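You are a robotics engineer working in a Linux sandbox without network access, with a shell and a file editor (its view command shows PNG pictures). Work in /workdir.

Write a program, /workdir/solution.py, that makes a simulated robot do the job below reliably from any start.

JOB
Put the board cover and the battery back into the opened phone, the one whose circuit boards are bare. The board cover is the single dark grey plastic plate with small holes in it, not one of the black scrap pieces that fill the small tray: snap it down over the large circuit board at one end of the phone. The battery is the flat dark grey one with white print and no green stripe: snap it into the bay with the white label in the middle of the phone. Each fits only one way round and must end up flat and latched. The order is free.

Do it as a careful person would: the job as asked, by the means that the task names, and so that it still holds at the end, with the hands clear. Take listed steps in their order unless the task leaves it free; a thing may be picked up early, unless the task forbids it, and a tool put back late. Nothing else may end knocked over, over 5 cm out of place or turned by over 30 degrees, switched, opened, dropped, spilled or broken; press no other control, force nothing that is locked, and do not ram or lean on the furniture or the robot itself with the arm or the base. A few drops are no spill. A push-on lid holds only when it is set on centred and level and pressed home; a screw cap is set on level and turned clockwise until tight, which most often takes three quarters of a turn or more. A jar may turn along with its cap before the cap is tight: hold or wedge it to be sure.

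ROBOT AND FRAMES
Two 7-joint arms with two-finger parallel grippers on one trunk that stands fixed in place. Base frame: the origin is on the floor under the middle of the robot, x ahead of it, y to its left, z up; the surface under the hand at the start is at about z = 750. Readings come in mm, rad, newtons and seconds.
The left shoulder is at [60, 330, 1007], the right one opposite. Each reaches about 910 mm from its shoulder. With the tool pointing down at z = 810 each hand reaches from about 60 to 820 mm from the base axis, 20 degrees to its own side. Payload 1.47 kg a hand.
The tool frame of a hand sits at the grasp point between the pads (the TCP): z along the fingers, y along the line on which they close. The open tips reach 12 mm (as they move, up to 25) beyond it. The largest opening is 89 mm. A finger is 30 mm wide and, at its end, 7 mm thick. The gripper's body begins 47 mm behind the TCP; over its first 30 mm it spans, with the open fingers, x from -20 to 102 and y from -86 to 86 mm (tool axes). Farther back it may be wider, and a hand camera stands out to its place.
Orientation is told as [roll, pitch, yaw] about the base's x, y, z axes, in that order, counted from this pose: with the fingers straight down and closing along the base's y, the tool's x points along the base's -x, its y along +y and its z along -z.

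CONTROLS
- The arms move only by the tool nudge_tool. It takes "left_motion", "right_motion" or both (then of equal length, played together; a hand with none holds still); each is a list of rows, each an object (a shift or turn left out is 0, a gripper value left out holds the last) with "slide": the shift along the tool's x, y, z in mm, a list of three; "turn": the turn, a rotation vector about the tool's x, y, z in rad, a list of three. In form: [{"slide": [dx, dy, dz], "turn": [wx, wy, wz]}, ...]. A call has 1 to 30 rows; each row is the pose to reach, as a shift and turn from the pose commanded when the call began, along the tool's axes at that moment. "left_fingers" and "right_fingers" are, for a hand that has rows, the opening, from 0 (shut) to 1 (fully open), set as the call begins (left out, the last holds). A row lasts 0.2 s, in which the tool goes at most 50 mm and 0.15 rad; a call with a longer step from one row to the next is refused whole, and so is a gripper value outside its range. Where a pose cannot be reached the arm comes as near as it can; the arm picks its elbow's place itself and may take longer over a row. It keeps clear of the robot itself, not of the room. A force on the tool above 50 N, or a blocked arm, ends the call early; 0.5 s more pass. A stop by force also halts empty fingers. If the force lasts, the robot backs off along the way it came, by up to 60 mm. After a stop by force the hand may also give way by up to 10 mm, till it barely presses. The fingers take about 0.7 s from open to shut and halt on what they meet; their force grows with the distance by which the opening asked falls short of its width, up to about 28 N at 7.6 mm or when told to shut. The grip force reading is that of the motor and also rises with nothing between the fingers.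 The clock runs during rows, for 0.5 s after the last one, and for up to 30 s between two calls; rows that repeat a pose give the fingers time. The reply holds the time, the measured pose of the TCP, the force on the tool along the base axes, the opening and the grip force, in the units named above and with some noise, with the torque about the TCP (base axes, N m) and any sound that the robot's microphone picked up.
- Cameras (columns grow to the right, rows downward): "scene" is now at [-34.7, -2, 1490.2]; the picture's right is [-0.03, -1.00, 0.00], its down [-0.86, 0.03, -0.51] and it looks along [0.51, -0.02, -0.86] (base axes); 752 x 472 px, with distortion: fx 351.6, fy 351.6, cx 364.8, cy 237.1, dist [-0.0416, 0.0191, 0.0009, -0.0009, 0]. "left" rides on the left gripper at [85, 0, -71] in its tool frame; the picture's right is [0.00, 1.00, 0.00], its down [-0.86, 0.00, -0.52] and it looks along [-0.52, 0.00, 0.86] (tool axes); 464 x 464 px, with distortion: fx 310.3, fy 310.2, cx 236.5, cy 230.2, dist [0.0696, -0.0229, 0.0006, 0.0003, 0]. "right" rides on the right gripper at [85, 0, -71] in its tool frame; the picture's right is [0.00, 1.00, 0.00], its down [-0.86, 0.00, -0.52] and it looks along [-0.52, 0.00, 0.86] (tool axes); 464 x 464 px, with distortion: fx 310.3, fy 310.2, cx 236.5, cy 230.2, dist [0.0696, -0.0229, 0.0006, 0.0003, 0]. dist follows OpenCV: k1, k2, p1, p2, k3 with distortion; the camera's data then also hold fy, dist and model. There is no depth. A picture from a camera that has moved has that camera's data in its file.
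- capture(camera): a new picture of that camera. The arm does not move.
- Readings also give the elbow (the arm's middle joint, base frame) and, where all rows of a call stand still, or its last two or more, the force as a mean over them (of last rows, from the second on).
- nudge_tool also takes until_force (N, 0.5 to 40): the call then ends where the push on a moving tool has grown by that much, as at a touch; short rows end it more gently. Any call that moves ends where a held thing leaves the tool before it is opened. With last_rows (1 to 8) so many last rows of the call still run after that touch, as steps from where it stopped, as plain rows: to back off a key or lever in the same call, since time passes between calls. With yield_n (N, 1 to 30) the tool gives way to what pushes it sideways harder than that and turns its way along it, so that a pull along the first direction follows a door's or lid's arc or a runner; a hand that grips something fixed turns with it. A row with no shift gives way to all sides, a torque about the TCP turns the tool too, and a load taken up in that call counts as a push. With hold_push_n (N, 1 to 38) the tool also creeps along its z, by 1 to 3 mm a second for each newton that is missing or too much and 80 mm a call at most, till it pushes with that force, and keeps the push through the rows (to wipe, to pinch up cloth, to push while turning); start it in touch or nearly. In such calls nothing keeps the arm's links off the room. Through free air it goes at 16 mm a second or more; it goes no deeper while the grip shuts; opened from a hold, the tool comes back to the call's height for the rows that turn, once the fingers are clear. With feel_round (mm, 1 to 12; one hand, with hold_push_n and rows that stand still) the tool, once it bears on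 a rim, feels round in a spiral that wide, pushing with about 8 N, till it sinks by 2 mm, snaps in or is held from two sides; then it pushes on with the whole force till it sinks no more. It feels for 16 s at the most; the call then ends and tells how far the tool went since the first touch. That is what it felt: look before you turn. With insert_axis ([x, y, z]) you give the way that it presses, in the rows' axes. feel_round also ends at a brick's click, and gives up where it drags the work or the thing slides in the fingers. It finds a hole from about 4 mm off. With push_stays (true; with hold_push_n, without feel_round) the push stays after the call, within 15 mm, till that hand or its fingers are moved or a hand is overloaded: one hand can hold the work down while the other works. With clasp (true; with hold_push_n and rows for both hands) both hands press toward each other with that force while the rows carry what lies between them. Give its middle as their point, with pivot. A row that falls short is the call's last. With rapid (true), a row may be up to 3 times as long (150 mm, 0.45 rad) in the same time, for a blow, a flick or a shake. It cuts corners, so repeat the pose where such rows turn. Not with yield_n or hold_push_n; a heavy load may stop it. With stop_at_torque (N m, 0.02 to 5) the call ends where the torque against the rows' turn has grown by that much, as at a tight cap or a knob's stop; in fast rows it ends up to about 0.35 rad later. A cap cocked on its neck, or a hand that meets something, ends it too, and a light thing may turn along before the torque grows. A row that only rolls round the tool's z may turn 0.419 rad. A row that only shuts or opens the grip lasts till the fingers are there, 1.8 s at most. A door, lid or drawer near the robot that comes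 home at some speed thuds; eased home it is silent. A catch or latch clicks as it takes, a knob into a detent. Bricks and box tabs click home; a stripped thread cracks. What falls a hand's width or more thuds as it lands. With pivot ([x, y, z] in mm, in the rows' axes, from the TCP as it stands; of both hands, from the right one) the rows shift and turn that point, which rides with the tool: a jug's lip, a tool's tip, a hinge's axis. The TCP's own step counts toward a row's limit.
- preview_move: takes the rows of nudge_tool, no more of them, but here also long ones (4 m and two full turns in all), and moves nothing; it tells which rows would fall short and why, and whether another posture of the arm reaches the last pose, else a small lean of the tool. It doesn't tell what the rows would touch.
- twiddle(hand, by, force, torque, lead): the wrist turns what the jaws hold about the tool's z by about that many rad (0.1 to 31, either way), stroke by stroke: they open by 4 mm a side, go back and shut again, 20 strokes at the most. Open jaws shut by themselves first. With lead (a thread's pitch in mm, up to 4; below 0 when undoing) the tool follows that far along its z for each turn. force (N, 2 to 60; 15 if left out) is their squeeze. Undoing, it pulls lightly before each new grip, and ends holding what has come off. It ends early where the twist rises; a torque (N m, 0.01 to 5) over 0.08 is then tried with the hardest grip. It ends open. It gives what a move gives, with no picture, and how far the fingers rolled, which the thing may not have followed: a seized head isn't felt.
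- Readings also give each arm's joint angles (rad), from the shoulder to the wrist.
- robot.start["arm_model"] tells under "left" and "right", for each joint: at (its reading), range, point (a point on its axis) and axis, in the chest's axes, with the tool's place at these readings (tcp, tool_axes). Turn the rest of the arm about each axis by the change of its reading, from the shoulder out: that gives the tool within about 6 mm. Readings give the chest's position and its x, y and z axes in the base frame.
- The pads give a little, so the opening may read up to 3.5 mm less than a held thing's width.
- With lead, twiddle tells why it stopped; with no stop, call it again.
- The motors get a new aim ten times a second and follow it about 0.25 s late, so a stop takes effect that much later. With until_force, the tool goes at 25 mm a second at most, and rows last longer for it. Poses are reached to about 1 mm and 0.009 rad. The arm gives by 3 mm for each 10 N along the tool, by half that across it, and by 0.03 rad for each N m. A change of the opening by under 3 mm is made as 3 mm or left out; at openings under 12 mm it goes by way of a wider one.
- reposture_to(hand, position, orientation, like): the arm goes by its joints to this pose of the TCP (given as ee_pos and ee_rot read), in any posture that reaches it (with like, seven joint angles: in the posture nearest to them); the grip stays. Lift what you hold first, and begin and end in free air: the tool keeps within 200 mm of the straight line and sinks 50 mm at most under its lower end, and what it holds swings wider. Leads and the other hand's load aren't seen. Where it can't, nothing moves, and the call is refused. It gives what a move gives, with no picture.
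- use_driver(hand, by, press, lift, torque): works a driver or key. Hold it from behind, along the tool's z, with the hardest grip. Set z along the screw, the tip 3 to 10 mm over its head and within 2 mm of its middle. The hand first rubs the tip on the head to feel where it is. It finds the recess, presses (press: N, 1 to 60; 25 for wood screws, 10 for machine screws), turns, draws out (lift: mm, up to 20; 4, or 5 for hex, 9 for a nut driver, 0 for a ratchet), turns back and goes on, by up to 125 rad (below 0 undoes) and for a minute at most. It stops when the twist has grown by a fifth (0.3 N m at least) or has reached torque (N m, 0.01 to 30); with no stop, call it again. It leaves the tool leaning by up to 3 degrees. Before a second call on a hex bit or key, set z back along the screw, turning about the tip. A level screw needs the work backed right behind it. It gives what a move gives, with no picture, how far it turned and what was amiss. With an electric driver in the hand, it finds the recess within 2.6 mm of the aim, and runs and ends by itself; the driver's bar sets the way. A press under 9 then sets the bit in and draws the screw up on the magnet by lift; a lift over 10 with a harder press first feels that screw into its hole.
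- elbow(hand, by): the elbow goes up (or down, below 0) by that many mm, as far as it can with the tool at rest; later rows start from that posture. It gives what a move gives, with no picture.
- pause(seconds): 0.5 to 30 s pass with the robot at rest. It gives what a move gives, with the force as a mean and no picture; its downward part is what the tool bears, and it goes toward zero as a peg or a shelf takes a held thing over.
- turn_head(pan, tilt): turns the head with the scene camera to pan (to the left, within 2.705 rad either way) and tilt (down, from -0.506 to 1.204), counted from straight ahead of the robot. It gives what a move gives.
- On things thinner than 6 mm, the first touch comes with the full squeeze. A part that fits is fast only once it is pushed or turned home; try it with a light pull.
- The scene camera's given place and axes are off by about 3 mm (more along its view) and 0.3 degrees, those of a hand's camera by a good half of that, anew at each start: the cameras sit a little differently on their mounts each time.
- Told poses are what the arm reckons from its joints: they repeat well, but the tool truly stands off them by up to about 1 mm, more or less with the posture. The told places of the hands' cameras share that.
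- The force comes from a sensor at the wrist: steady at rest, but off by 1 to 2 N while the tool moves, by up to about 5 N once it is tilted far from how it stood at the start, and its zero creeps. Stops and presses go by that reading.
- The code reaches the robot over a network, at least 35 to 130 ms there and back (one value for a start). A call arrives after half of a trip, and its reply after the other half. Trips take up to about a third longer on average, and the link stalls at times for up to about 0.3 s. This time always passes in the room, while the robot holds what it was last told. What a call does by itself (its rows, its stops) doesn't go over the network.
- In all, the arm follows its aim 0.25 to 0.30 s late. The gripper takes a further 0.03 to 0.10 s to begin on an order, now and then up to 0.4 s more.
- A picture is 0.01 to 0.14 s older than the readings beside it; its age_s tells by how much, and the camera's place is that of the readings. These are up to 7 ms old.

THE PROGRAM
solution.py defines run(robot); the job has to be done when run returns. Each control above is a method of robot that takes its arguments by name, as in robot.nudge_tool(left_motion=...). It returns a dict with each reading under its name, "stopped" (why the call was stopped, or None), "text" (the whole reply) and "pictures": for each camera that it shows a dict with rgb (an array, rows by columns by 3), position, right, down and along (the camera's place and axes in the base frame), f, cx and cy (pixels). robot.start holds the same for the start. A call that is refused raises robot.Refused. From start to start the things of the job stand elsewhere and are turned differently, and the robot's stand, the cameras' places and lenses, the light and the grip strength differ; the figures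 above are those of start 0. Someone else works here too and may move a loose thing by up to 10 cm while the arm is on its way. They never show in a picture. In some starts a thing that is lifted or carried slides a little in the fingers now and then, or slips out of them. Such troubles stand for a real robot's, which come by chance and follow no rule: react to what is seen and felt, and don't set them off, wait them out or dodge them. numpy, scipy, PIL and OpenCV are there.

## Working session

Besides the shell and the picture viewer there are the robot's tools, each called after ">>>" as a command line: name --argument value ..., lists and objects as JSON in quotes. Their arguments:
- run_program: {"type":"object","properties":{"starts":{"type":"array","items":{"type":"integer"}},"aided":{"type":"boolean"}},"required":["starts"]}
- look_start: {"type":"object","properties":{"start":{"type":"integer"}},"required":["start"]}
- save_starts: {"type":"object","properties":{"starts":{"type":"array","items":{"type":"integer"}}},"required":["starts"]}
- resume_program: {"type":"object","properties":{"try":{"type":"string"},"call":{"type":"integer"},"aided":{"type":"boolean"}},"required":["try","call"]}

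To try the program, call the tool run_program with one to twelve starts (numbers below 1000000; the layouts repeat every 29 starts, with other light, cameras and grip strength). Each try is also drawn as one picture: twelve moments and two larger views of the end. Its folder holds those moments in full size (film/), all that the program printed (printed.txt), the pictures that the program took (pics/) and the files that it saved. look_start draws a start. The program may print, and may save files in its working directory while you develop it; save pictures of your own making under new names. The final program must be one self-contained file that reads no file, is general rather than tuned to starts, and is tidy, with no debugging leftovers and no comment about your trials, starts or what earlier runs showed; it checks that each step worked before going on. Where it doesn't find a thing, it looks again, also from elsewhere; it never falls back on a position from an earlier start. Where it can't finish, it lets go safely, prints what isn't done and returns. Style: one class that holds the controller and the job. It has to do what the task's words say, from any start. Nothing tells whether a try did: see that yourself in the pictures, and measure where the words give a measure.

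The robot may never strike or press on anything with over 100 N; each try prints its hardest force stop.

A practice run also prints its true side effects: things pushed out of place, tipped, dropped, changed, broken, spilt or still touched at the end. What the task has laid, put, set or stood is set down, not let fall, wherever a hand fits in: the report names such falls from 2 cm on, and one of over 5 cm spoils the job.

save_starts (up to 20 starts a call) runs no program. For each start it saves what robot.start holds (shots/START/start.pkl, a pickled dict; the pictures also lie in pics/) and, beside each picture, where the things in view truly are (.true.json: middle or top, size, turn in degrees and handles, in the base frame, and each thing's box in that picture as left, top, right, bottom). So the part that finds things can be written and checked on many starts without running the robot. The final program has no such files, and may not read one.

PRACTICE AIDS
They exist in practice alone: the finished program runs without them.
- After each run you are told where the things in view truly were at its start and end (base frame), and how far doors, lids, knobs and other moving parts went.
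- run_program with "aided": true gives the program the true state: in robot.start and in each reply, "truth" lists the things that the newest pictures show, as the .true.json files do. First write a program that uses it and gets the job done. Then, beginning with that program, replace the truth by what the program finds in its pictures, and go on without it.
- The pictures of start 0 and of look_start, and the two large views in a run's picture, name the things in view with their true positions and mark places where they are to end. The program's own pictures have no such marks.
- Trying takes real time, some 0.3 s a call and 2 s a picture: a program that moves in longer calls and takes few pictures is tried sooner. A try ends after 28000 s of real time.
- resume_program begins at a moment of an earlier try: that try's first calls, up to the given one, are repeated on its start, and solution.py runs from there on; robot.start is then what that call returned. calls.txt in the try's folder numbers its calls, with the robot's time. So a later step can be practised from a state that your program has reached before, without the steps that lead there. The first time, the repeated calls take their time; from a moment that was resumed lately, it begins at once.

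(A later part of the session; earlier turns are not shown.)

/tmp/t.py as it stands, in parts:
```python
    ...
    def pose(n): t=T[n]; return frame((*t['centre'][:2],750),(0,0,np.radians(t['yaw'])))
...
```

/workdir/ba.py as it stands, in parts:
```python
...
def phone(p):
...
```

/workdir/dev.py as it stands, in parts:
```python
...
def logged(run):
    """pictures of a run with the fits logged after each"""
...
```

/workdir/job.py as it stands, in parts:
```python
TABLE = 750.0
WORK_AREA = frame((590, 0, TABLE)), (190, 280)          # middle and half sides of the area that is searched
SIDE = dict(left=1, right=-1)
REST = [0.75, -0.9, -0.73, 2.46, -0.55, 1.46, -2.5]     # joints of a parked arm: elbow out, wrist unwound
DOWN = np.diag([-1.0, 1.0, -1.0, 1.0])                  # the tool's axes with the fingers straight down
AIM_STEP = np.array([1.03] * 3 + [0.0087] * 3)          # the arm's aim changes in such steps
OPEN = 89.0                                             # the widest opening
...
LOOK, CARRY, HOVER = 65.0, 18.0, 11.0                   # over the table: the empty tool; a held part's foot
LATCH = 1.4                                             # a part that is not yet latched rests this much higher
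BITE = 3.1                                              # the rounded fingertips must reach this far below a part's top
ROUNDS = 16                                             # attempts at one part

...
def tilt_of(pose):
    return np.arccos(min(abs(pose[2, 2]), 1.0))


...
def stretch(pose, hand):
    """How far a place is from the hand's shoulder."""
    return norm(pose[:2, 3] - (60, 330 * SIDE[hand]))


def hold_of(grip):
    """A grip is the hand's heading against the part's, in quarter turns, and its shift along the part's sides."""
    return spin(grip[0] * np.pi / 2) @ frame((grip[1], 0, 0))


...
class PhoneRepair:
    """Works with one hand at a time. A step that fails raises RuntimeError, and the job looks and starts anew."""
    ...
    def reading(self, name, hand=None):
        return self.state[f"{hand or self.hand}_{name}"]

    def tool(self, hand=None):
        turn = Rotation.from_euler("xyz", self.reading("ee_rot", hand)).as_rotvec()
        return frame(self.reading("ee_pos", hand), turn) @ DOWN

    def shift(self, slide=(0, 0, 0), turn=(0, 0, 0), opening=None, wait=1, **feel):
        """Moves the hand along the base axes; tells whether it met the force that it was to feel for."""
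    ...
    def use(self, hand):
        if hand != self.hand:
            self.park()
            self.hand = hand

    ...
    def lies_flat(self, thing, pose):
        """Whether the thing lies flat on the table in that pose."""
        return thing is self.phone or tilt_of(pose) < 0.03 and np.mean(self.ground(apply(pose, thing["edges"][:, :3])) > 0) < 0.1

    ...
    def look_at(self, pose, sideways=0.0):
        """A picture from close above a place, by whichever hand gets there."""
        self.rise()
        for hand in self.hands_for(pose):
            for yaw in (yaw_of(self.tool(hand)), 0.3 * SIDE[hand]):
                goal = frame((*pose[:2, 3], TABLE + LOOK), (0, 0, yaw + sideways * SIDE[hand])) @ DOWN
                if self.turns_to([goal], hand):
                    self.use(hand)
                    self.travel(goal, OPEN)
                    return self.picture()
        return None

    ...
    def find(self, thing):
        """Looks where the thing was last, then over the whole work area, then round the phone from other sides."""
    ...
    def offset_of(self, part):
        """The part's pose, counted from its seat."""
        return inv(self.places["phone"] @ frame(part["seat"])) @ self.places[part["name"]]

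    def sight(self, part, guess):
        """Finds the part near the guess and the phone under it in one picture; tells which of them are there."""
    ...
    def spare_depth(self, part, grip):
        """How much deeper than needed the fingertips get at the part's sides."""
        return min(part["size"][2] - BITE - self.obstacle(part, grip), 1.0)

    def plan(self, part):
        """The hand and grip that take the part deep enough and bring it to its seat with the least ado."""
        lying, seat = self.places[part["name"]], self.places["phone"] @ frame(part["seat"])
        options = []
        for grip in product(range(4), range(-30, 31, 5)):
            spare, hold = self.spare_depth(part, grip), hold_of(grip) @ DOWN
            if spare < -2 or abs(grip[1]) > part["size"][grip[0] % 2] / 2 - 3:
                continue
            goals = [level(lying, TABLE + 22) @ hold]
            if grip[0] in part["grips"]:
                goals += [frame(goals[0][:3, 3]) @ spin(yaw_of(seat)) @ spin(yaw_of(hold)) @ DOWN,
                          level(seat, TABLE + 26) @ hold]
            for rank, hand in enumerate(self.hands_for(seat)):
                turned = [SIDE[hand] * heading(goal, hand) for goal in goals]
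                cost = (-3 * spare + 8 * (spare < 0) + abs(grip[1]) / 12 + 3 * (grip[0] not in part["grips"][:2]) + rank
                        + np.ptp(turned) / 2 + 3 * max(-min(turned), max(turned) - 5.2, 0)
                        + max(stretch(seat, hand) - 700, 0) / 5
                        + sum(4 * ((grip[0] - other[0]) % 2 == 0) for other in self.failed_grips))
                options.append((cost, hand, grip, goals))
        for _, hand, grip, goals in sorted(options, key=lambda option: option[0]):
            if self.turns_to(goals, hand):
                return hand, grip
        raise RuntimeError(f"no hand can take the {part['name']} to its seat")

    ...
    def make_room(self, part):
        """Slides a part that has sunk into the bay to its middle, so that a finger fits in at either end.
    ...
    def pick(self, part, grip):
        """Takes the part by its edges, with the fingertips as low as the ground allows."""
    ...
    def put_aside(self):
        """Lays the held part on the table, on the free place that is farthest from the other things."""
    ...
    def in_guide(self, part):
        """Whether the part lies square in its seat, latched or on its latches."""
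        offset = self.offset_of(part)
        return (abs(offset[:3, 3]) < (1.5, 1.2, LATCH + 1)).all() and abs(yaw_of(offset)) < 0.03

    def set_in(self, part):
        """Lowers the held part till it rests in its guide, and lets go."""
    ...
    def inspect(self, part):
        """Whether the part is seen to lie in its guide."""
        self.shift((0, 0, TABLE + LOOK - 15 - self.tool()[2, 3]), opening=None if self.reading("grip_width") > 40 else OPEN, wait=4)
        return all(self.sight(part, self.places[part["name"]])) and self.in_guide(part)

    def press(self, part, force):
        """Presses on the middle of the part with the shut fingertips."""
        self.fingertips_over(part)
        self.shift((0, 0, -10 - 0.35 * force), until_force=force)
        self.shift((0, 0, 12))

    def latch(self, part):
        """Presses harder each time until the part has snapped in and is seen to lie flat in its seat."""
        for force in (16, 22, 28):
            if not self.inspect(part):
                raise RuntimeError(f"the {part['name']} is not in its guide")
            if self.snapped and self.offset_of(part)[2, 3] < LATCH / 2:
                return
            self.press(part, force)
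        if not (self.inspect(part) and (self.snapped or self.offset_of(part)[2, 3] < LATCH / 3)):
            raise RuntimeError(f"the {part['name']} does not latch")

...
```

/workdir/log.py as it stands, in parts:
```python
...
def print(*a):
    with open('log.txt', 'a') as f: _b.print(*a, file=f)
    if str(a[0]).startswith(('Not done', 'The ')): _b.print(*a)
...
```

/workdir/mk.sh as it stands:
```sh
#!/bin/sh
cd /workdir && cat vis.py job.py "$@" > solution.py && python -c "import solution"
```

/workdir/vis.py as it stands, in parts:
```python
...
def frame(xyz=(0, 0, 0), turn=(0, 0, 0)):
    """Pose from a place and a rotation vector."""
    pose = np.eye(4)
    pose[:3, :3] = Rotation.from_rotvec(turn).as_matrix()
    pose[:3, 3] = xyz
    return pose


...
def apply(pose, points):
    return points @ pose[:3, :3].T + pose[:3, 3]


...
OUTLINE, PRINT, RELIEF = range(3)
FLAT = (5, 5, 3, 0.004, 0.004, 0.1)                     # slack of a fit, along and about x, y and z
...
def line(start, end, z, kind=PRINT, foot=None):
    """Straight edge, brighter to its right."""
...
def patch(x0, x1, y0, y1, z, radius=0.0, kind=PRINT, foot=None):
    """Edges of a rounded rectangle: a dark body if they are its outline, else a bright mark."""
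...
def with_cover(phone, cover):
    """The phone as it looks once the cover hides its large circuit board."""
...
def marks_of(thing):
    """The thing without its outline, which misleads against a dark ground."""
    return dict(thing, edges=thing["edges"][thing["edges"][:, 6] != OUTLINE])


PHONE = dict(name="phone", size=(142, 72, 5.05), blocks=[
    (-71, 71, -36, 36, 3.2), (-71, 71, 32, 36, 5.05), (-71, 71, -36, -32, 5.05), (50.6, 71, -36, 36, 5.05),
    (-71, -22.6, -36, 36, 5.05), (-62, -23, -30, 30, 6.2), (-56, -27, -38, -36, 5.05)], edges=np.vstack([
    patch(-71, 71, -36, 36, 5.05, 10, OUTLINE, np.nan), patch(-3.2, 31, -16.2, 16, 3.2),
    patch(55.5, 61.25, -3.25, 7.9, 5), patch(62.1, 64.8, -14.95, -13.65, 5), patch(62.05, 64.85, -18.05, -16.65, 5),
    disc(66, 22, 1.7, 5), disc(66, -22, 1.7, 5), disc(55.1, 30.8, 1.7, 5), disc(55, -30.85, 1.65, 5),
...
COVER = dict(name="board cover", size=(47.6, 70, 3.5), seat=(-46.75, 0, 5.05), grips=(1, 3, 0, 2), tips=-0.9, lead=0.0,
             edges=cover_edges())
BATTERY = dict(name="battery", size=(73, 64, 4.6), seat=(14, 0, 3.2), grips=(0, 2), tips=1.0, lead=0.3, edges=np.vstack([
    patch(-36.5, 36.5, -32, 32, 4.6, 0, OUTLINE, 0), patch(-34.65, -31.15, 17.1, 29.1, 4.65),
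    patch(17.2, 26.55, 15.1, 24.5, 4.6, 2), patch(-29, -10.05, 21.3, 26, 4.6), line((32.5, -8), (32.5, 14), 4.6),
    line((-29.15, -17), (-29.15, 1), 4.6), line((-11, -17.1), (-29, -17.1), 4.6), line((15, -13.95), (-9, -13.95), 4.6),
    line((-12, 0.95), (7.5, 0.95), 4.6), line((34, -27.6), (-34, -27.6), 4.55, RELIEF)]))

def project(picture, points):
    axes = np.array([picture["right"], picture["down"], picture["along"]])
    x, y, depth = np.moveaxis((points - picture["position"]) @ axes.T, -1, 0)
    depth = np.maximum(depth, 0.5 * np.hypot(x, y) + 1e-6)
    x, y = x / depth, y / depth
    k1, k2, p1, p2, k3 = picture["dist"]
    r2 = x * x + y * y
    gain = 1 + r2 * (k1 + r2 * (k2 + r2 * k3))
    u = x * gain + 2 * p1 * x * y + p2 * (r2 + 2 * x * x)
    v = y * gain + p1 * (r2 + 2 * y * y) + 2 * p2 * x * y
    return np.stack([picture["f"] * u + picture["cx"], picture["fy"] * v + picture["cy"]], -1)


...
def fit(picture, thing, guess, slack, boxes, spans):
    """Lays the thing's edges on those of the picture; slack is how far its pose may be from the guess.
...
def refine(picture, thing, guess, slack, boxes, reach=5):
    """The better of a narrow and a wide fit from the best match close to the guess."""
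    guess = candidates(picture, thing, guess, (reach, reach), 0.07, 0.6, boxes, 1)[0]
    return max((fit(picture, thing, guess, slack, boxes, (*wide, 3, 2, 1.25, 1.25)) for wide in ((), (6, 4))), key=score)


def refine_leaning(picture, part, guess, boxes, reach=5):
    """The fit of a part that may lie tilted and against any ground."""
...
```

>>> run_program --starts '[5,9]'

```text
start 5: the program ran to its end; ended at 261 s after 219 calls; force stops 0; side effects: none; picture: runs/022_start5/film.png
truly, at the start (base frame, mm): opened phone middle [664.0, 36.0, 753.0], turned 90.0 degrees; curved tweezers middle [671.0, -230.0, 758.0], turned 138.0 degrees; curved tweezers leg middle [680.0, -229.0, 756.0], turned to -0.0 degrees (shut 0.0, open 6.0); metal spudger middle [681.0, -180.0, 754.0], turned -158.0 degrees; charger switch middle [675.0, -399.0, 770.0], slid to 0.0 (shut 0.0, open 14.0); blue double brush middle [688.0, -153.0, 759.0], turned -63.0 degrees; old phone battery middle [540.0, -100.0, 753.0], turned 90.0 degrees; battery charger middle [714.0, -434.0, 758.0], turned -90.0 degrees; green toothbrush middle [823.0, -304.0, 758.0], turned -13.0 degrees; small speckled brush middle [836.0, -261.0, 753.0], turned 2.0 degrees; black board cover middle [540.0, 100.0, 752.0], turned 90.0 degrees; long maroon brush middle [830.0, -276.0, 755.0], turned 0.0 degrees; red screwdriver middle [856.0, -245.0, 757.0], turned 8.0 degrees; precision screwdriver middle [744.0, -93.0, 757.0], turned -144.0 degrees; flat wooden brush middle [811.0, -166.0, 754.0], turned -7.0 degrees; broad tweezers leg middle [837.0, -232.0, 756.0], turned to -0.0 degrees (shut 0.0, open 4.0)
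truly, at the end (base frame, mm): opened phone middle [664.0, 39.0, 753.0], turned 91.0 degrees; new phone battery middle [550.0, -550.0, 753.0], turned -78.0 degrees; charger switch middle [675.0, -399.0, 770.0], slid to 0.0 (shut 0.0, open 14.0); steel parts dish middle [560.0, -670.0, 771.0], turned -90.0 degrees; old phone battery middle [540.0, -100.0, 753.0], turned 90.0 degrees; battery charger middle [714.0, -434.0, 758.0], turned -90.0 degrees; curved tweezers middle [671.0, -230.0, 758.0], turned 138.0 degrees; curved tweezers leg middle [680.0, -229.0, 756.0], turned to -0.0 degrees (shut 0.0, open 6.0)
truly, parts that move: curved tweezers leg turns from 0 (shut) to 6 (open) degrees: -0 at the start, -0 to -0 on the way, -0 at the end; charger switch slides from 0 (shut) to 14 (open) mm: 0 at the start, 0 to 0 on the way, 0 at the end; broad tweezers leg turns from 0 (shut) to 4 (open) degrees: -0 at the start, -0 to -0 on the way, -0 at the end; long volume key slides from 0 (shut) to 1 (open) mm: -0 at the start, -0 to -0 on the way, -0 at the end; screwdriver swivel turns from 0 (shut) to 360 (open) degrees: 0 at the start, 0 to 0 on the way, 0 at the end; phone power key slides from 0 (shut) to 1 (open) mm: -0 at the start, -0 to -0 on the way, -0 at the end; straight tweezers leg turns from 0 (shut) to 8 (open) degrees: -0 at the start, -0 to -0 on the way, -0 at the end
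The board cover is latched in the phone.
The battery is latched in the phone.

start 9: the program ran to its end; ended at 264 s after 209 calls; force stops 0; side effects: none; picture: runs/022_start9/film.png
truly, at the start (base frame, mm): opened phone middle [602.0, 55.0, 753.0], turned 1.0 degrees; curved tweezers middle [621.0, -180.0, 758.0], turned 138.0 degrees; curved tweezers leg middle [631.0, -179.0, 756.0], turned to -0.0 degrees (shut 0.0, open 6.0); metal spudger middle [631.0, -130.0, 754.0], turned -158.0 degrees; blue double brush middle [638.0, -103.0, 759.0], turned -63.0 degrees; charger switch middle [625.0, -349.0, 770.0], slid to 0.0 (shut 0.0, open 14.0); old phone battery middle [490.0, -50.0, 753.0], turned 90.0 degrees; black board cover middle [490.0, 150.0, 752.0], turned 90.0 degrees; precision screwdriver middle [694.0, -43.0, 757.0], turned -144.0 degrees; green toothbrush middle [773.0, -254.0, 758.0], turned -13.0 degrees; battery charger middle [664.0, -384.0, 758.0], turned -90.0 degrees; small speckled brush middle [786.0, -211.0, 753.0], turned 2.0 degrees; flat wooden brush middle [761.0, -116.0, 754.0], turned -7.0 degrees; long maroon brush middle [781.0, -226.0, 755.0], turned 0.0 degrees; red screwdriver middle [806.0, -195.0, 757.0], turned 8.0 degrees; broad tweezers leg middle [787.0, -182.0, 756.0], turned to -0.0 degrees (shut 0.0, open 4.0)
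truly, at the end (base frame, mm): opened phone middle [608.0, 55.0, 753.0], turned 0.0 degrees; new phone battery middle [500.0, -500.0, 753.0], turned -78.0 degrees; steel parts dish middle [510.0, -620.0, 771.0], turned -90.0 degrees; charger switch middle [625.0, -349.0, 770.0], slid to 0.0 (shut 0.0, open 14.0); battery charger middle [664.0, -384.0, 758.0], turned -90.0 degrees; curved tweezers middle [621.0, -180.0, 758.0], turned 138.0 degrees; curved tweezers leg middle [630.0, -179.0, 756.0], turned to -0.0 degrees (shut 0.0, open 6.0)
truly, parts that move: curved tweezers leg turns from 0 (shut) to 6 (open) degrees: -0 at the start, -0 to -0 on the way, -0 at the end; charger switch slides from 0 (shut) to 14 (open) mm: 0 at the start, 0 to 0 on the way, 0 at the end; broad tweezers leg turns from 0 (shut) to 4 (open) degrees: -0 at the start, -0 to -0 on the way, -0 at the end; screwdriver swivel turns from 0 (shut) to 360 (open) degrees: 0 at the start, 0 to 0 on the way, 0 at the end; long volume key slides from 0 (shut) to 1 (open) mm: -0 at the start, -0 to -0 on the way, -0 at the end; phone power key slides from 0 (shut) to 1 (open) mm: -0 at the start, -0 to -0 on the way, -0 at the end; straight tweezers leg turns from 0 (shut) to 8 (open) degrees: -0 at the start, -0 to -0 on the way, -0 at the end
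The board cover is latched in the phone.
The battery is latched in the phone.
```

```bash
cd /workdir && cat > digest.sh <<'E'
#!/bin/sh
# digest.sh run-prefix
for d in runs/$1*; do echo == $d; grep -E "plan|Setback|DROP|^The|Not done" $d/log.txt | grep -v "test drop" | sed -e 's/cam .* phone/ph/' -e 's/, 750.0\] \[0.0, 0.0,//' -e "s/[][(),']//g" | cut -c1-150 | head -${2:-60}; done
E
chmod +x digest.sh; ./digest.sh 022; grep -E "plan" runs/022_start5/log.txt | grep -o "cam.*floor [0-9.-]*"; grep sight runs/022_start5/log.txt | cut -c1-160
```

```text
== runs/022_start5
  plan left 1 0 tips -inf offset 110.01 124.29 -5.05 0.0 0.0 -0.01 ph 665.22 35.85 89.85
  DROP board cover -45.   4.
  plan left 1 0 tips -0.1 offset 3.1 1.09 0.35 -0.54 -0.29 -0.05 ph 663.74 35.2 89.83
  DROP board cover -3. 10.
  plan left 1 0 tips 0.8 offset 42.67 9.01 -0.5 -0.08 2.06 1.61 ph 664.13 37.37 89.56
  plan left 1 0 tips -0.3 offset 59.29 9.16 -1.54 -0.11 -0.01 1.26 ph 664.06 37.61 89.56
  DROP board cover  41. -20.
  plan left 1 0 tips 0.0 offset 84.82 -19.46 0.98 -3.19 -3.29 0.76 ph 664.33 38.68 89.59
  DROP board cover 32. 10.
  plan left 2 0 tips -0.1 offset 75.59 8.3 -0.79 -1.32 0.2 2.39 ph 663.24 39.38 89.7
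  DROP board cover -29.  -5.
  plan left 1 0 tips -0.5 offset 17.66 -6.25 0.37 0.08 3.14 -0.8 ph 662.77 39.12 90.05
  DROP board cover -18. -10.
  plan left 1 0 tips 0.3 offset 25.24 -10.91 -0.2 -0.4 3.4 -2.58 ph 662.11 39.59 90.11
The board cover is latched in the phone.
The battery is latched in the phone.
== runs/022_start9
  plan left 1 0 tips -inf offset -64.4 96.05 -5.05 0.0 0.0 89.31 ph 602.22 55.51 0.69
  DROP board cover -1. 19.
  plan left 0 0 tips -1.3 offset 45.82 20.14 -0.18 -0.18 1.78 6.34 ph 603.04 54.89 0.74
  DROP board cover -53.  13.
  plan left 2 0 tips 0.2 offset -4.56 12.69 -0.14 -1.91 -0.6 -2.43 ph 601.97 55.53 0.8
  DROP board cover 19.  5.
  plan left 1 0 tips -0.3 offset 63.32 3.66 -0.54 -0.2 -1.84 -2.28 ph 603.4 56.74 0.73
  DROP board cover -14.  -0.
  plan left 1 0 tips 0.1 offset 31.73 0.96 0.75 -0.38 1.06 0.56 ph 604.82 56.12 0.74
  DROP board cover   1. -42.
  plan left 3 15 tips -inf offset 46.85 -41.55 -1.04 5.15 1.07 3.6 ph 606.44 55.72 0.63
  DROP board cover 33. 24.
  plan left 1 30 tips -inf offset 76.66 24.57 -0.28 -1.64 2.04 -0.17 ph 606.25 56.7 0.61
The board cover is latched in the phone.
The battery is latched in the phone.
cam [ 0.    0.   -3.75] floor 0.0
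cam [ 0.    0.11 -3.58] floor 0.52
cam [ 0.    0.11 -3.52] floor 0.52
cam [ 0.    0.11 -3.68] floor 0.52
cam [ 0.    0.11 -3.7 ] floor 0.52
cam [ 0.    0.11 -3.54] floor 0.52
cam [ 0.    0.11 -3.66] floor 0.52
cam [ 0.    0.11 -3.54] floor 0.52
  sight d cover [True, True] offset [-0.28, -0.0, 12.89] [0.13, 0.51, -0.49] held [-0.26, -0.07, -24.58] [-0.21, 0.31, -90.33]
  sight d cover [True, True] offset [-0.63, -0.43, 6.48] [0.16, 0.52, 0.21] held [-0.28, 0.2, -24.09] [-0.04, 0.32, -90.33]
  sight d cover [True, True] offset [-0.57, -0.37, 6.59] [0.16, 0.63, 0.21] held [-0.2, 0.11, -24.15] [-0.08, 0.35, -90.34]
  sight d cover [True, True] offset [-0.36, -0.53, 1.75] [0.12, 0.47, 0.18] held [-0.19, -0.0, -23.75] [-0.1, 0.28, -90.33]
  sight d cover [True, True] offset [0.02, -0.48, 1.7] [-0.23, -0.06, 0.37] held 
  sight d cover [True, True] offset [-0.05, 0.02, 0.16] [-0.23, -0.11, 0.08] held 
```

```bash
cd /workdir && cat > /tmp/x.py <<'E'
import re,glob,numpy as np
from collections import defaultdict
D=defaultdict(list)
for f in sorted(glob.glob('runs/01[6-9]*/log.txt')+glob.glob('runs/02[1-2]*/log.txt')):
    prev=None;step=''
    for l in open(f):
        if l.startswith('['): step=l.split()[1]
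        if l.startswith('    mv'): hand=l.split()[1]
        m=re.match(r'\s+fit (.*?) (\[.*?\]) (\[.*?\]) seen (\d+) o (\S+) m (\S+) True',l)
        if m and step in('confirm','pick'):
            p=eval(m[2]);r=eval(m[3])
            if abs(r[0])+abs(r[1])<0.5 and abs(p[2]-750)<2:
                cur=(m[1],step,hand)
                if prev and prev[2]==hand: D[(prev[:2],cur[:2])].append(p[2]-750)
                prev=cur
for k,v in D.items(): print(k,len(v),np.round(np.mean(v),2),np.round(np.std(v),2))
E
python < /tmp/x.py
```

```text
(('phone', 'confirm'), ('d cover', 'confirm')) 3 0.16 0.22
(('d cover', 'confirm'), ('d cover', 'pick')) 9 -0.12 0.27
(('d cover', 'pick'), ('phone', 'confirm')) 9 -0.02 0.2
(('phone', 'confirm'), ('phone', 'confirm')) 154 0.01 0.2
(('battery', 'pick'), ('phone', 'confirm')) 74 -0.02 0.21
(('phone', 'confirm'), ('battery', 'confirm')) 75 -0.1 0.22
(('battery', 'confirm'), ('battery', 'pick')) 75 0.12 0.18
(('d cover', 'pick'), ('d cover', 'pick')) 2 0.02 0.04
```

```bash
cd /workdir && cat > /tmp/x.py <<'E'
from vis import *
from dev import logged
np.set_printoptions(suppress=True,precision=2)
PC=with_cover(PHONE,COVER)
def boxes_of(pose,th):
    x,y,z=th['size']; return (pose,np.array([-x/2-1.5,-y/2-1.5,.3]),np.array([x/2+1.5,y/2+1.5,z]))
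for run in ('019_start2','019_start3'):
    P=logged(run)[-4:]
    res={}
    for p in P:
        ph=[f for f in p['fits'] if 'phone' in f[0]][-1][1]; ba=[f for f in p['fits'] if 'batt' in f[0]][-1][1]
        view=np.array(p['along'])*[1,1,0]; view/=norm(view)
        bx=[boxes_of(ba,BATTERY)]
        e=PC['edges']
        groups={'outline':(dict(PC,edges=e[(e[:,6]==OUTLINE)&(e[:,2]<6)]),ph,bx),'small':(dict(PC,edges=e[(e[:,6]!=OUTLINE)&(e[:,0]>45)]),ph,bx),
          'cover':(marks_of(COVER),ph@frame(COVER['seat']),[]),'coverout':(dict(COVER,edges=COVER['edges'][COVER['edges'][:,6]==OUTLINE]),ph@frame(COVER['seat']),bx),'batt':(marks_of(BATTERY),ph@frame(BATTERY['seat']),[])}
        print(run,'phone',ph[:3,3],'batt',ba[:3,3])
        for k,(th,g,b) in groups.items():
            r=fit(p,th,g,(3,3,1e-3,1e-5,1e-5,0.002),b,(3,2,1.25,1.25))
            res.setdefault(k,[]).append((r['pose'][:3,3]-g[:3,3])@view)
    for k,v in res.items(): print(k,np.array(v),np.mean(v).round(2))
E
python < /tmp/x.py; for d in runs/016* runs/019_start[23]; do echo $d; grep -E "sight battery" $d/log.txt | grep -E "held \[" | cut -c1-150 | tail -5; done
```

```text
019_start2 phone [629.59   9.19 750.23] batt [630.52  -5.43 753.26]
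019_start2 phone [628.75   9.71 749.94] batt [630.1   -4.28 753.19]
019_start2 phone [628.57   8.85 750.31] batt [629.39  -4.54 753.25]
019_start2 phone [629.18   8.29 750.36] batt [629.6   -5.84 753.56]
outline [-0.01  0.03  0.08  0.05] 0.04
small [-0.03  0.01 -0.01  0.01] -0.0
cover [ 0.   -0.04 -0.14 -0.01] -0.05
coverout [ 0.51  0.04  0.06 -0.09] 0.13
batt [0.52 0.56 0.43 0.49] 0.5
019_start3 phone [654.59  55.16 750.06] batt [654.07  69.64 753.18]
019_start3 phone [654.15  56.28 749.86] batt [653.09  70.38 752.96]
019_start3 phone [652.78  56.19 749.57] batt [652.25  69.84 752.72]
019_start3 phone [652.99  54.76 750.1 ] batt [653.02  68.82 753.28]
outline [0.02 0.02 0.08 0.01] 0.03
small [ 0.02 -0.01  0.    0.02] 0.01
cover [-0.   -0.11 -0.01  0.02] -0.02
coverout [ 0.37  0.04 -0.02 -0.06] 0.08
batt [0.4  0.44 0.4  0.5 ] 0.44
runs/016_start1
  sight battery [True, True] offset [2.89, -2.77, 14.83] [-0.1, -0.24, -1.13] held [-1.57, 1.16, -21.83] [0.16, -0.29, -0.33]
  sight battery [True, True] offset [0.45, 0.34, 7.25] [-0.29, -0.31, 0.02] held [-1.83, 0.96, -21.72] [0.12, -0.28, -0.37]
  sight battery [True, True] offset [0.91, 0.42, 1.29] [-0.04, -0.28, 0.07] held [-1.59, 1.14, -21.65] [0.13, -0.37, -0.25]
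runs/016_start11
  sight battery [True, True] offset [1.2, -0.02, 8.01] [0.24, -0.22, -0.07] held [1.01, 0.58, -22.23] [0.26, -0.0, -0.18]
  sight battery [True, True] offset [1.4, -0.0, 1.13] [0.25, -0.23, -0.1] held [0.82, 0.64, -22.32] [0.32, 0.04, -0.21]
  sight battery [True, True] offset [0.53, 0.24, 14.73] [0.23, -0.23, -0.04] held [0.76, 0.7, -22.04] [0.27, 0.01, -0.2]
  sight battery [True, True] offset [0.58, 0.12, 7.66] [0.25, -0.26, -0.07] held [1.01, 0.67, -22.12] [0.25, -0.01, -0.2]
  sight battery [True, True] offset [0.98, -0.05, 1.18] [0.24, -0.23, -0.09] held [0.86, 0.65, -22.07] [0.32, 0.02, -0.18]
runs/016_start12
  sight battery [True, False] offset [1.83, 1.29, 16.44] [0.27, -0.23, 0.1] held [-0.61, -1.22, -19.76] [0.1, -0.23, -179.82]
  sight battery [True, False] offset [1.09, 2.15, 16.98] [-0.05, 0.06, 0.13] held [-0.63, -1.47, -19.72] [-0.1, -0.23, -179.97]
  sight battery [True, True] offset [1.95, 0.64, 14.62] [0.28, -0.42, 0.12] held [-0.56, -1.28, -19.87] [0.23, -0.34, -179.9]
  sight battery [True, True] offset [1.2, -0.09, 5.27] [0.24, -0.44, 0.15] held [-0.8, -1.32, -19.74] [0.2, -0.34, -179.89]
  sight battery [True, True] offset [-0.31, 0.09, 1.25] [0.37, -0.43, 0.16] held [-0.65, -1.6, -19.84] [0.43, -0.46, -179.93]
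runs/016_start4
runs/016_start6
  sight battery [True, True] offset [0.49, 0.34, 7.5] [-0.25, -0.19, 0.01] held [1.04, -1.23, -21.94] [-0.11, -0.05, -0.23]
  sight battery [True, True] offset [1.27, -0.15, 1.28] [-0.04, -0.19, -0.07] held [0.77, -1.31, -21.41] [-0.11, -0.05, -0.18]
  sight battery [True, True] offset [0.71, -0.09, 14.92] [-0.14, -0.17, -0.33] held [0.68, -1.3, -21.48] [-0.15, -0.01, -0.2]
  sight battery [True, True] offset [0.98, -0.05, 6.97] [-0.06, -0.18, 0.19] held [0.58, -0.94, -21.95] [-0.1, -0.03, -0.21]
  sight battery [True, True] offset [1.22, -0.13, 1.25] [-0.06, -0.18, 0.35] held [1.05, -1.15, -21.71] [-0.11, -0.06, -0.2]
runs/016_start8
  sight battery [True, True] offset [0.21, -0.73, 15.11] [-0.35, -0.27, -0.18] held [0.63, 0.64, -22.12] [-0.66, 0.08, -179.73]
  sight battery [True, False] offset [1.22, -0.43, 8.03] [-0.38, -0.29, -0.19] held [0.71, 0.81, -22.0] [-0.69, 0.06, -179.74]
  sight battery [True, True] offset [0.34, 0.72, 14.78] [-0.05, 0.16, -0.1] held [0.04, 0.9, -22.06] [-0.33, 0.33, -179.94]
  sight battery [True, True] offset [1.35, -0.3, 7.57] [-0.09, 0.16, -0.13] held [0.1, 0.37, -21.86] [-0.38, 0.38, -179.98]
  sight battery [True, True] offset [-0.44, 0.03, 1.3] [-0.03, 0.1, 0.01] held [-0.1, 0.68, -22.24] [-0.36, 0.3, -180.0]
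runs/019_start2
  sight battery [True, True] offset [-0.11, -0.12, 8.19] [0.33, -0.72, -0.05] held [-0.87, 0.96, -22.23] [0.25, -0.29, 0.02]
  sight battery [True, True] offset [-0.29, 0.15, 5.52] [0.23, -0.58, 0.11] held [-0.47, 0.9, -22.15] [0.26, -0.27, 0.0]
  sight battery [True, True] offset [0.44, 0.19, 15.67] [0.26, -0.68, -0.0] held [-0.58, 0.85, -22.1] [0.2, -0.29, 0.05]
  sight battery [True, True] offset [0.35, 0.33, 8.24] [0.28, -0.74, -0.08] held [-0.57, 0.82, -21.91] [0.2, -0.3, 0.02]
  sight battery [True, True] offset [0.54, 0.43, 1.33] [0.37, -0.67, -0.01] held [-0.5, 0.9, -22.04] [0.2, -0.27, 0.04]
runs/019_start3
  sight battery [True, True] offset [1.3, 0.96, 14.15] [-0.59, -0.06, -0.03] held [-0.3, -0.92, -22.54] [-0.52, -0.13, -0.32]
  sight battery [True, True] offset [0.21, 0.31, 7.72] [-0.56, -0.03, -0.11] held [-0.21, -0.93, -22.35] [-0.55, -0.12, -0.3]
  sight battery [True, True] offset [0.29, -0.21, 1.21] [-0.37, -0.12, 0.22] held [-0.21, -1.08, -22.56] [-0.49, -0.13, -0.3]
```

```bash
cd /workdir && for d in runs/016* runs/019_start[23] runs/01[78]*; do echo $d; grep -E "touch 16" $d/log.txt | cut -c1-130; done; cat > /tmp/x.py <<'E'
from vis import *
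from dev import logged
import glob
np.set_printoptions(suppress=True,precision=2)
# battery on the table, seen close: marks against outline sides
rows=[]
for run in ('016_start1','016_start11','016_start12','016_start6','016_start8','019_start2','019_start3','019_start5'):
    for p in logged(run):
        if not p['step'].split()[1] in('confirm',) : continue
        for n,T,o,m in p['fits']:
            if 'batt' in n and m>0.8 and abs(T[2,3]-750)<1.5 and T[2,2]>0.9999:
                e=BATTERY['edges']; eye=apply(inv(T),p['position'])
                view=np.array(p['along'])*[1,1,0]; view/=norm(view)
                out=e[e[:,6]==OUTLINE]
                r0=fit(p,marks_of(BATTERY),T,(3,3,3,1e-5,1e-5,0.02),[],(3,2,1.25,1.25))
                T0=r0['pose']
                v=T0[:3,:3].T@view
                o=[]
                for sel in (out[:,3:5]@v[:2]<-0.6,out[:,3:5]@v[:2]>0.6,out[:,3:5]@[-v[1],v[0]]>0.6,out[:,3:5]@[-v[1],v[0]]<-0.6):
                    th=dict(BATTERY,edges=out[sel])
                    r=fit(p,th,T0,(3,3,1e-3,1e-5,1e-5,1e-5),[],(3,2,1.25,1.25))
                    o.append((inv(T0)@r['pose'])[:2,3]@out[sel][0,3:5])
                rows.append(o); 
                if len(rows)<14: print(run,v[:2],'near,far,left,right outward',np.array(o))
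print(np.median(rows,0))
E
python < /tmp/x.py
```

```text
runs/016_start1
    mv l [662.6, 32.1, 784.9] [-0.004, -0.005, 0.206] Fz 1.6 w 0.0 touch 16 snap
    mv r [678.4, -22.1, 783.1] [0.0, 0.003, -1.358] Fz 1.8 w 0.0 touch 16 snap
runs/016_start11
    mv l [519.4, 76.1, 783.4] [-0.004, 0.004, -0.248] Fz 1.4 w 0.0 touch 16 snap
    mv l [579.9, 60.0, 782.9] [0.002, 0.0, -0.244] Fz 0.9 w 0.0 touch 16 snap
runs/016_start12
    mv l [695.3, 28.3, 783.9] [0.004, -0.002, -0.736] Fz 1.2 w 0.0 touch 16 snap
    mv r [654.6, -19.0, 783.1] [-0.002, -0.002, 0.825] Fz -0.1 w 0.0 touch 16 snap
runs/016_start4
runs/016_start6
    mv l [611.8, 52.0, 783.6] [-0.007, 0.005, 1.558] Fz 1.5 w 0.0 touch 16 snap
runs/016_start8
    mv l [647.2, 32.3, 783.3] [-0.004, -0.002, -0.044] Fz 1.3 w 0.0 touch 16 snap
runs/019_start2
    mv l [622.7, 53.5, 783.9] [0.009, -0.002, -1.494] Fz 0.7 w 0.0 touch 16 snap
    mv r [629.8, -5.1, 783.8] [0.005, 0.003, -1.506] Fz 2.2 w 0.0 touch 16 snap
runs/019_start3
    mv l [653.8, 68.7, 782.7] [0.002, 0.002, 1.619] Fz 1.0 w 0.0 touch 16 snap
runs/017_start6
runs/018_start4
016_start11 [ 0. -1.] near,far,left,right outward [ 0.25 -0.16  0.01  0.02]
016_start6 [-0.01 -1.  ] near,far,left,right outward [ 0.23 -0.03  0.04 -0.01]
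016_start6 [ 0.97 -0.24] near,far,left,right outward [ 0.07  0.02  0.05 -0.01]
016_start6 [1.   0.01] near,far,left,right outward [-0.05  0.12  0.03  0.01]
016_start6 [0.99 0.11] near,far,left,right outward [ 1.42  0.93 -0.18  0.16]
016_start8 [-0.01 -1.  ] near,far,left,right outward [ 0.31 -0.02  0.01  0.  ]
016_start8 [-1.  0.] near,far,left,right outward [ 0.45 -0.04  0.03  0.04]
019_start2 [-0.99  0.15] near,far,left,right outward [ 0.26 -0.01  0.1  -0.  ]
019_start3 [ 0.01 -1.  ] near,far,left,right outward [0.28 0.07 0.03 0.04]
019_start3 [-1.    0.03] near,far,left,right outward [ 0.16 -0.    0.12  0.02]
019_start3 [-1.   -0.04] near,far,left,right outward [0.07 0.05 0.07 0.03]
019_start3 [-0.01  1.  ] near,far,left,right outward [ 0.43  0.03  0.08 -0.03]Traceback (most recent call last):
  File "<stdin>", line 8, in <module>
  File "/workdir/dev.py", line 40, in logged
    pic=loadp(run,nums[len(out)]); pic['position']=np.array(eval(l[l.index('['):])); pic['n']=nums[len(out)]; pic['fits']=[]; pic['step']=step; pic['mv']=mv; out.append(pic)
  File "/workdir/dev.py", line 27, in loadp
    f=[p for p in glob.glob(f'runs/{run}/pics/{n:03d}_*.png')][0]
      ~~~~~~~~~~~~~~~~~~~~~~~~~~~~~~~~~~~~~~~~~~~~~~~~~~~~~~~~^^^
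IndexError: list index out of range
```

```bash
cd /workdir && cat > /tmp/e.py <<'E'
s=open('vis.py').read()
a=s.index('BATTERY = dict('); b=s.index('def project(')
s=s[:a]+'''BATTERY = dict(name="battery", size=(72.8, 63.8, 4.85), seat=(14, 0, 3.2), grips=(0, 2), tips=1.0, lead=0.5, edges=np.vstack([
    patch(-36.35, 36.35, -31.85, 31.85, 5.1, 0, OUTLINE, 0), patch(-34.5, -31, 17, 28.95, 5.2),
    patch(17.1, 26.45, 15.05, 24.4, 5.15, 2), patch(-28.85, -10, 21.2, 25.9, 5.15), line((32.35, -8), (32.35, 14), 5.15),
    line((-29, -17), (-29, 1), 5.15), line((-11, -17), (-29, -17), 5.15), line((15, -13.9), (-9, -13.9), 5.15),
    line((-12, 0.95), (7.5, 0.95), 5.15), line((34, -27.5), (-34, -27.5), 5.1, RELIEF)]))


'''+s[b:]
open('vis.py','w').write(s)
E
python < /tmp/e.py; cat > /tmp/x.py <<'E'
from vis import *
from dev import logged
np.set_printoptions(suppress=True,precision=2)
for run in ('019_start2','019_start3'):
    L=logged(run)
    for p in L[-4:]:
        ph=[f for f in p['fits'] if 'phone' in f[0]][-1][1]; ba=[f for f in p['fits'] if 'batt' in f[0]][-1][1]
        r=refine_leaning(p,BATTERY,ba,[])
        print(run,(inv(ph@frame(BATTERY['seat']))@r['pose'])[:3,3],round(r['marks'],2),round(r['outline'],2))
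    for p in L:
        for n,T,o,m in p['fits']:
            if 'batt' in n and m>0.8 and abs(T[2,3]-750)<1.5 and T[2,2]>0.9999 and 'confirm' in p['step']:
                r=refine(p,BATTERY,T,FLAT,[]); print('   table dz',round(r['pose'][2,3]-T[2,3],2),round(r['marks'],2),round(r['outline'],2),m,o)
E
python < /tmp/x.py
```

```text
019_start2 [ 0.25  0.03 -0.27] 0.97 0.17
019_start2 [-0.01  0.07  0.04] 0.96 0.07
019_start2 [-0.31  0.02 -0.33] 0.96 0.02
019_start2 [ 0.06 -0.06  0.01] 0.94 0.1
   table dz -0.05 0.98 1.0 0.96 1.0
019_start3 [ 0.1   0.02 -0.17] 0.96 0.11
019_start3 [ 0.08  0.16 -0.11] 0.97 0.22
019_start3 [-0.03  0.03 -0.17] 0.95 0.02
019_start3 [ 0.02 -0.15 -0.06] 0.96 0.07
   table dz -0.01 0.98 0.89 0.98 0.88
   table dz 0.0 0.96 0.93 0.96 0.91
   table dz 0.03 0.94 0.99 0.93 0.99
   table dz 0.15 0.98 0.9 0.98 0.69
```

```bash
cd /workdir && for d in runs/016* runs/017* runs/018* runs/019_start[23]; do echo -n "$d: "; grep -E "Setback|^The|Not done|\] pick" $d/log.txt | sed -e 's/.*slipped.*/SLIP/' -e 's/.*\] pick.*/p/' -e 's/.*test drop/t/' -e 's/^The.*/OK/' -e 's/Setback: the //' | cut -c1-22 | tr '\n' ' '; echo; done; echo; grep -E "fit +phone.*True" runs/019_start9/log.txt | awk '{print $3,$4}' | tr -d '[,' | awk '{if ((($1-x)^2+($2-y)^2)>25) print NR,$0; x=$1;y=$2}'
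```

```text
runs/016_start1: p OK p OK 
runs/016_start11: p OK p OK 
runs/016_start12: p OK p phone is no longer und p phone is no longer und p OK 
runs/016_start4: p SLIP p SLIP left hand cannot reach left hand cannot reach left hand cannot reach left hand cannot reach left hand cannot reach left hand cannot reach Not done: the board co left hand cannot reach left hand cannot reach left hand cannot reach left hand cannot reach left hand cannot reach left hand cannot reach left hand cannot reach left hand cannot reach Not done: the battery  
runs/016_start6: p OK p SLIP p SLIP p battery has shifted in SLIP p battery did not go int SLIP battery is nowhere to  battery is nowhere to  Not done: the battery  
runs/016_start8: p board cover is no long p fingers did not get ho p board cover is no long p OK p phone is no longer und p OK 
runs/017_start6: p OK OK OK OK OK OK OK p OK OK OK OK OK OK OK p OK OK OK OK OK OK OK p SLIP p OK OK OK OK OK SLIP p OK OK OK OK OK SLIP p OK OK OK OK OK OK OK 
runs/018_start4: OK OK OK OK OK OK OK OK OK OK 
runs/019_start2: p SLIP p t p fingers did not get ho p fingers did not get ho p fingers did not get ho p fingers did not get ho p fingers did not get ho p fingers did not get ho p SLIP OK p SLIP p t p SLIP p SLIP p SLIP p OK 
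runs/019_start3: p t p fingers did not get ho p fingers did not get ho p fingers did not get ho p fingers did not get ho p t p SLIP p OK p SLIP p SLIP p p SLIP p t p OK 

1 529.06 41.83
```

```bash
cd /workdir && cat > /tmp/e.py <<'E'
s=open('job.py').read()
def rep(a,b,n=1):
    global s
    assert s.count(a)==n,(a,s.count(a))
    s=s.replace(a,b)
rep("ROUNDS = 16 ","ROUNDS = 30 ")
rep('''                        + sum(4 * ((grip[0] - other[0]) % 2 == 0) for other in self.failed_grips))
''','''                        + sum(4 + 3 * (norm((hold_of(other) - hold)[:2, 3]) < 12)
                              for other in self.failed_grips if (grip[0] - other[0]) % 2 == 0))
''')
a=s.index('    def latch(self')
s=s[:a]+'''    def lies_home(self, part):
        """Whether the part lies flat and lower than it does on its latches."""
        offset = self.offset_of(part)
        return offset[2, 3] + 35 * tilt_of(offset) < 0.65 * LATCH

    def latch(self, part):
        """Presses harder each time until the part has snapped in and is seen to lie flat in its seat."""
        for force in (16, 22, 28):
            self.inspect(part)
            if self.snapped and self.lies_home(part):
                return
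            self.press(part, force)
        self.inspect(part)
        if not (self.lies_home(part) or self.snapped and self.offset_of(part)[2, 3] < LATCH / 2):
            raise RuntimeError(f"the {part['name']} does not latch")

    # The job

    def attempt(self, part):
        """One go at the part from wherever it is now; tells whether it is latched."""
        if self.part:
            self.put_aside()
        for thing in (self.phone, part):
            first = thing["name"] not in self.places
            self.find(thing)
            if first and self.lies_flat(thing, self.places[thing["name"]]):
                self.free_places.append(self.places[thing["name"]])
        if not self.in_guide(part):
            hand, grip = self.plan(part)
            if (self.failed_grips or self.spare_depth(part, grip) < 0) and self.make_room(part):
                return False
            if hand != self.hand:
                self.use(hand)
                self.find(self.phone)
            self.pick(part, grip)
            if grip[0] not in part["grips"]:
                return False
            self.set_in(part)
        self.latch(part)
        return True

    def install(self, part):
        """Keeps at the part until it is latched, or until one setback other than a slip keeps coming back."""
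        self.failed_grips, setbacks = [], []
        for _ in range(ROUNDS):
            try:
                if self.attempt(part):
                    return True
            except (RuntimeError, self.robot.Refused) as trouble:
                print(f"Setback: {trouble}")
                setbacks.append(str(trouble))
                if setbacks[-6:].count(setbacks[-1]) == 6 and "slipped" not in setbacks[-1]:
                    break
        return False

    def withdraw(self):
        """Sets down what the hand still holds and takes the hand out of the way."""
        for step in (self.set_down, self.park) if self.part else (self.park,):
            try:
                step()
            except (RuntimeError, self.robot.Refused) as trouble:
                print(f"Setback: {trouble}")

    def run(self):
        self.withdraw()
        self.hand = "left"
        for part in (COVER, BATTERY):
            if self.install(part):
                print(f"The {part['name']} is latched in the phone.")
                del self.places[part["name"]]
                if part is COVER:
                    self.phone = with_cover(PHONE, COVER)
            else:
                print(f"Not done: the {part['name']} is not latched in the phone.")
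                self.withdraw()
        self.withdraw()


def run(robot):
    PhoneRepair(robot).run()
'''
rep('''        """Whether the part is seen to lie in its guide."""
        self.shift((0, 0, TABLE + LOOK - 15 - self.tool()[2, 3]), opening=None if self.reading("grip_width") > 40 else OPEN, wait=4)
        return all(self.sight(part, self.places[part["name"]])) and self.in_guide(part)
''','''        """Makes sure by eye that the part lies in its guide."""
        opening = None if self.reading("grip_width") > 40 else OPEN
        self.shift((0, 0, TABLE + LOOK - 15 - self.tool()[2, 3]), opening=opening, wait=4)
        if not (all(self.sight(part, self.places[part["name"]])) and self.in_guide(part)):
            raise RuntimeError(f"the {part['name']} is not in its guide")
''')
rep('''                goal = frame((*pose[:2, 3], TABLE + LOOK), (0, 0, yaw + sideways * SIDE[hand])) @ DOWN
''','''                place = pose[:2, 3] + (SHOULDER[hand] - pose[:2, 3]) * max(1 - REACH / stretch(pose, hand), 0)
                goal = frame((*place, TABLE + LOOK), (0, 0, yaw + sideways * SIDE[hand])) @ DOWN
''')
rep('''    return norm(pose[:2, 3] - (60, 330 * SIDE[hand]))''','''    return norm(pose[:2, 3] - SHOULDER[hand])''')
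rep('''SIDE = dict(left=1, right=-1)
''','''SIDE = dict(left=1, right=-1)
SHOULDER = dict(left=(60, 330), right=(60, -330))
REACH = 700.0                                           # how far from its shoulder a hand works with ease
''')
rep('''stretch(seat, hand) - 700''','''stretch(goals[-1], hand) - REACH''')
open('job.py','w').write(s)
E
python < /tmp/e.py; ./mk.sh log.py
```

```text
(no output)
```

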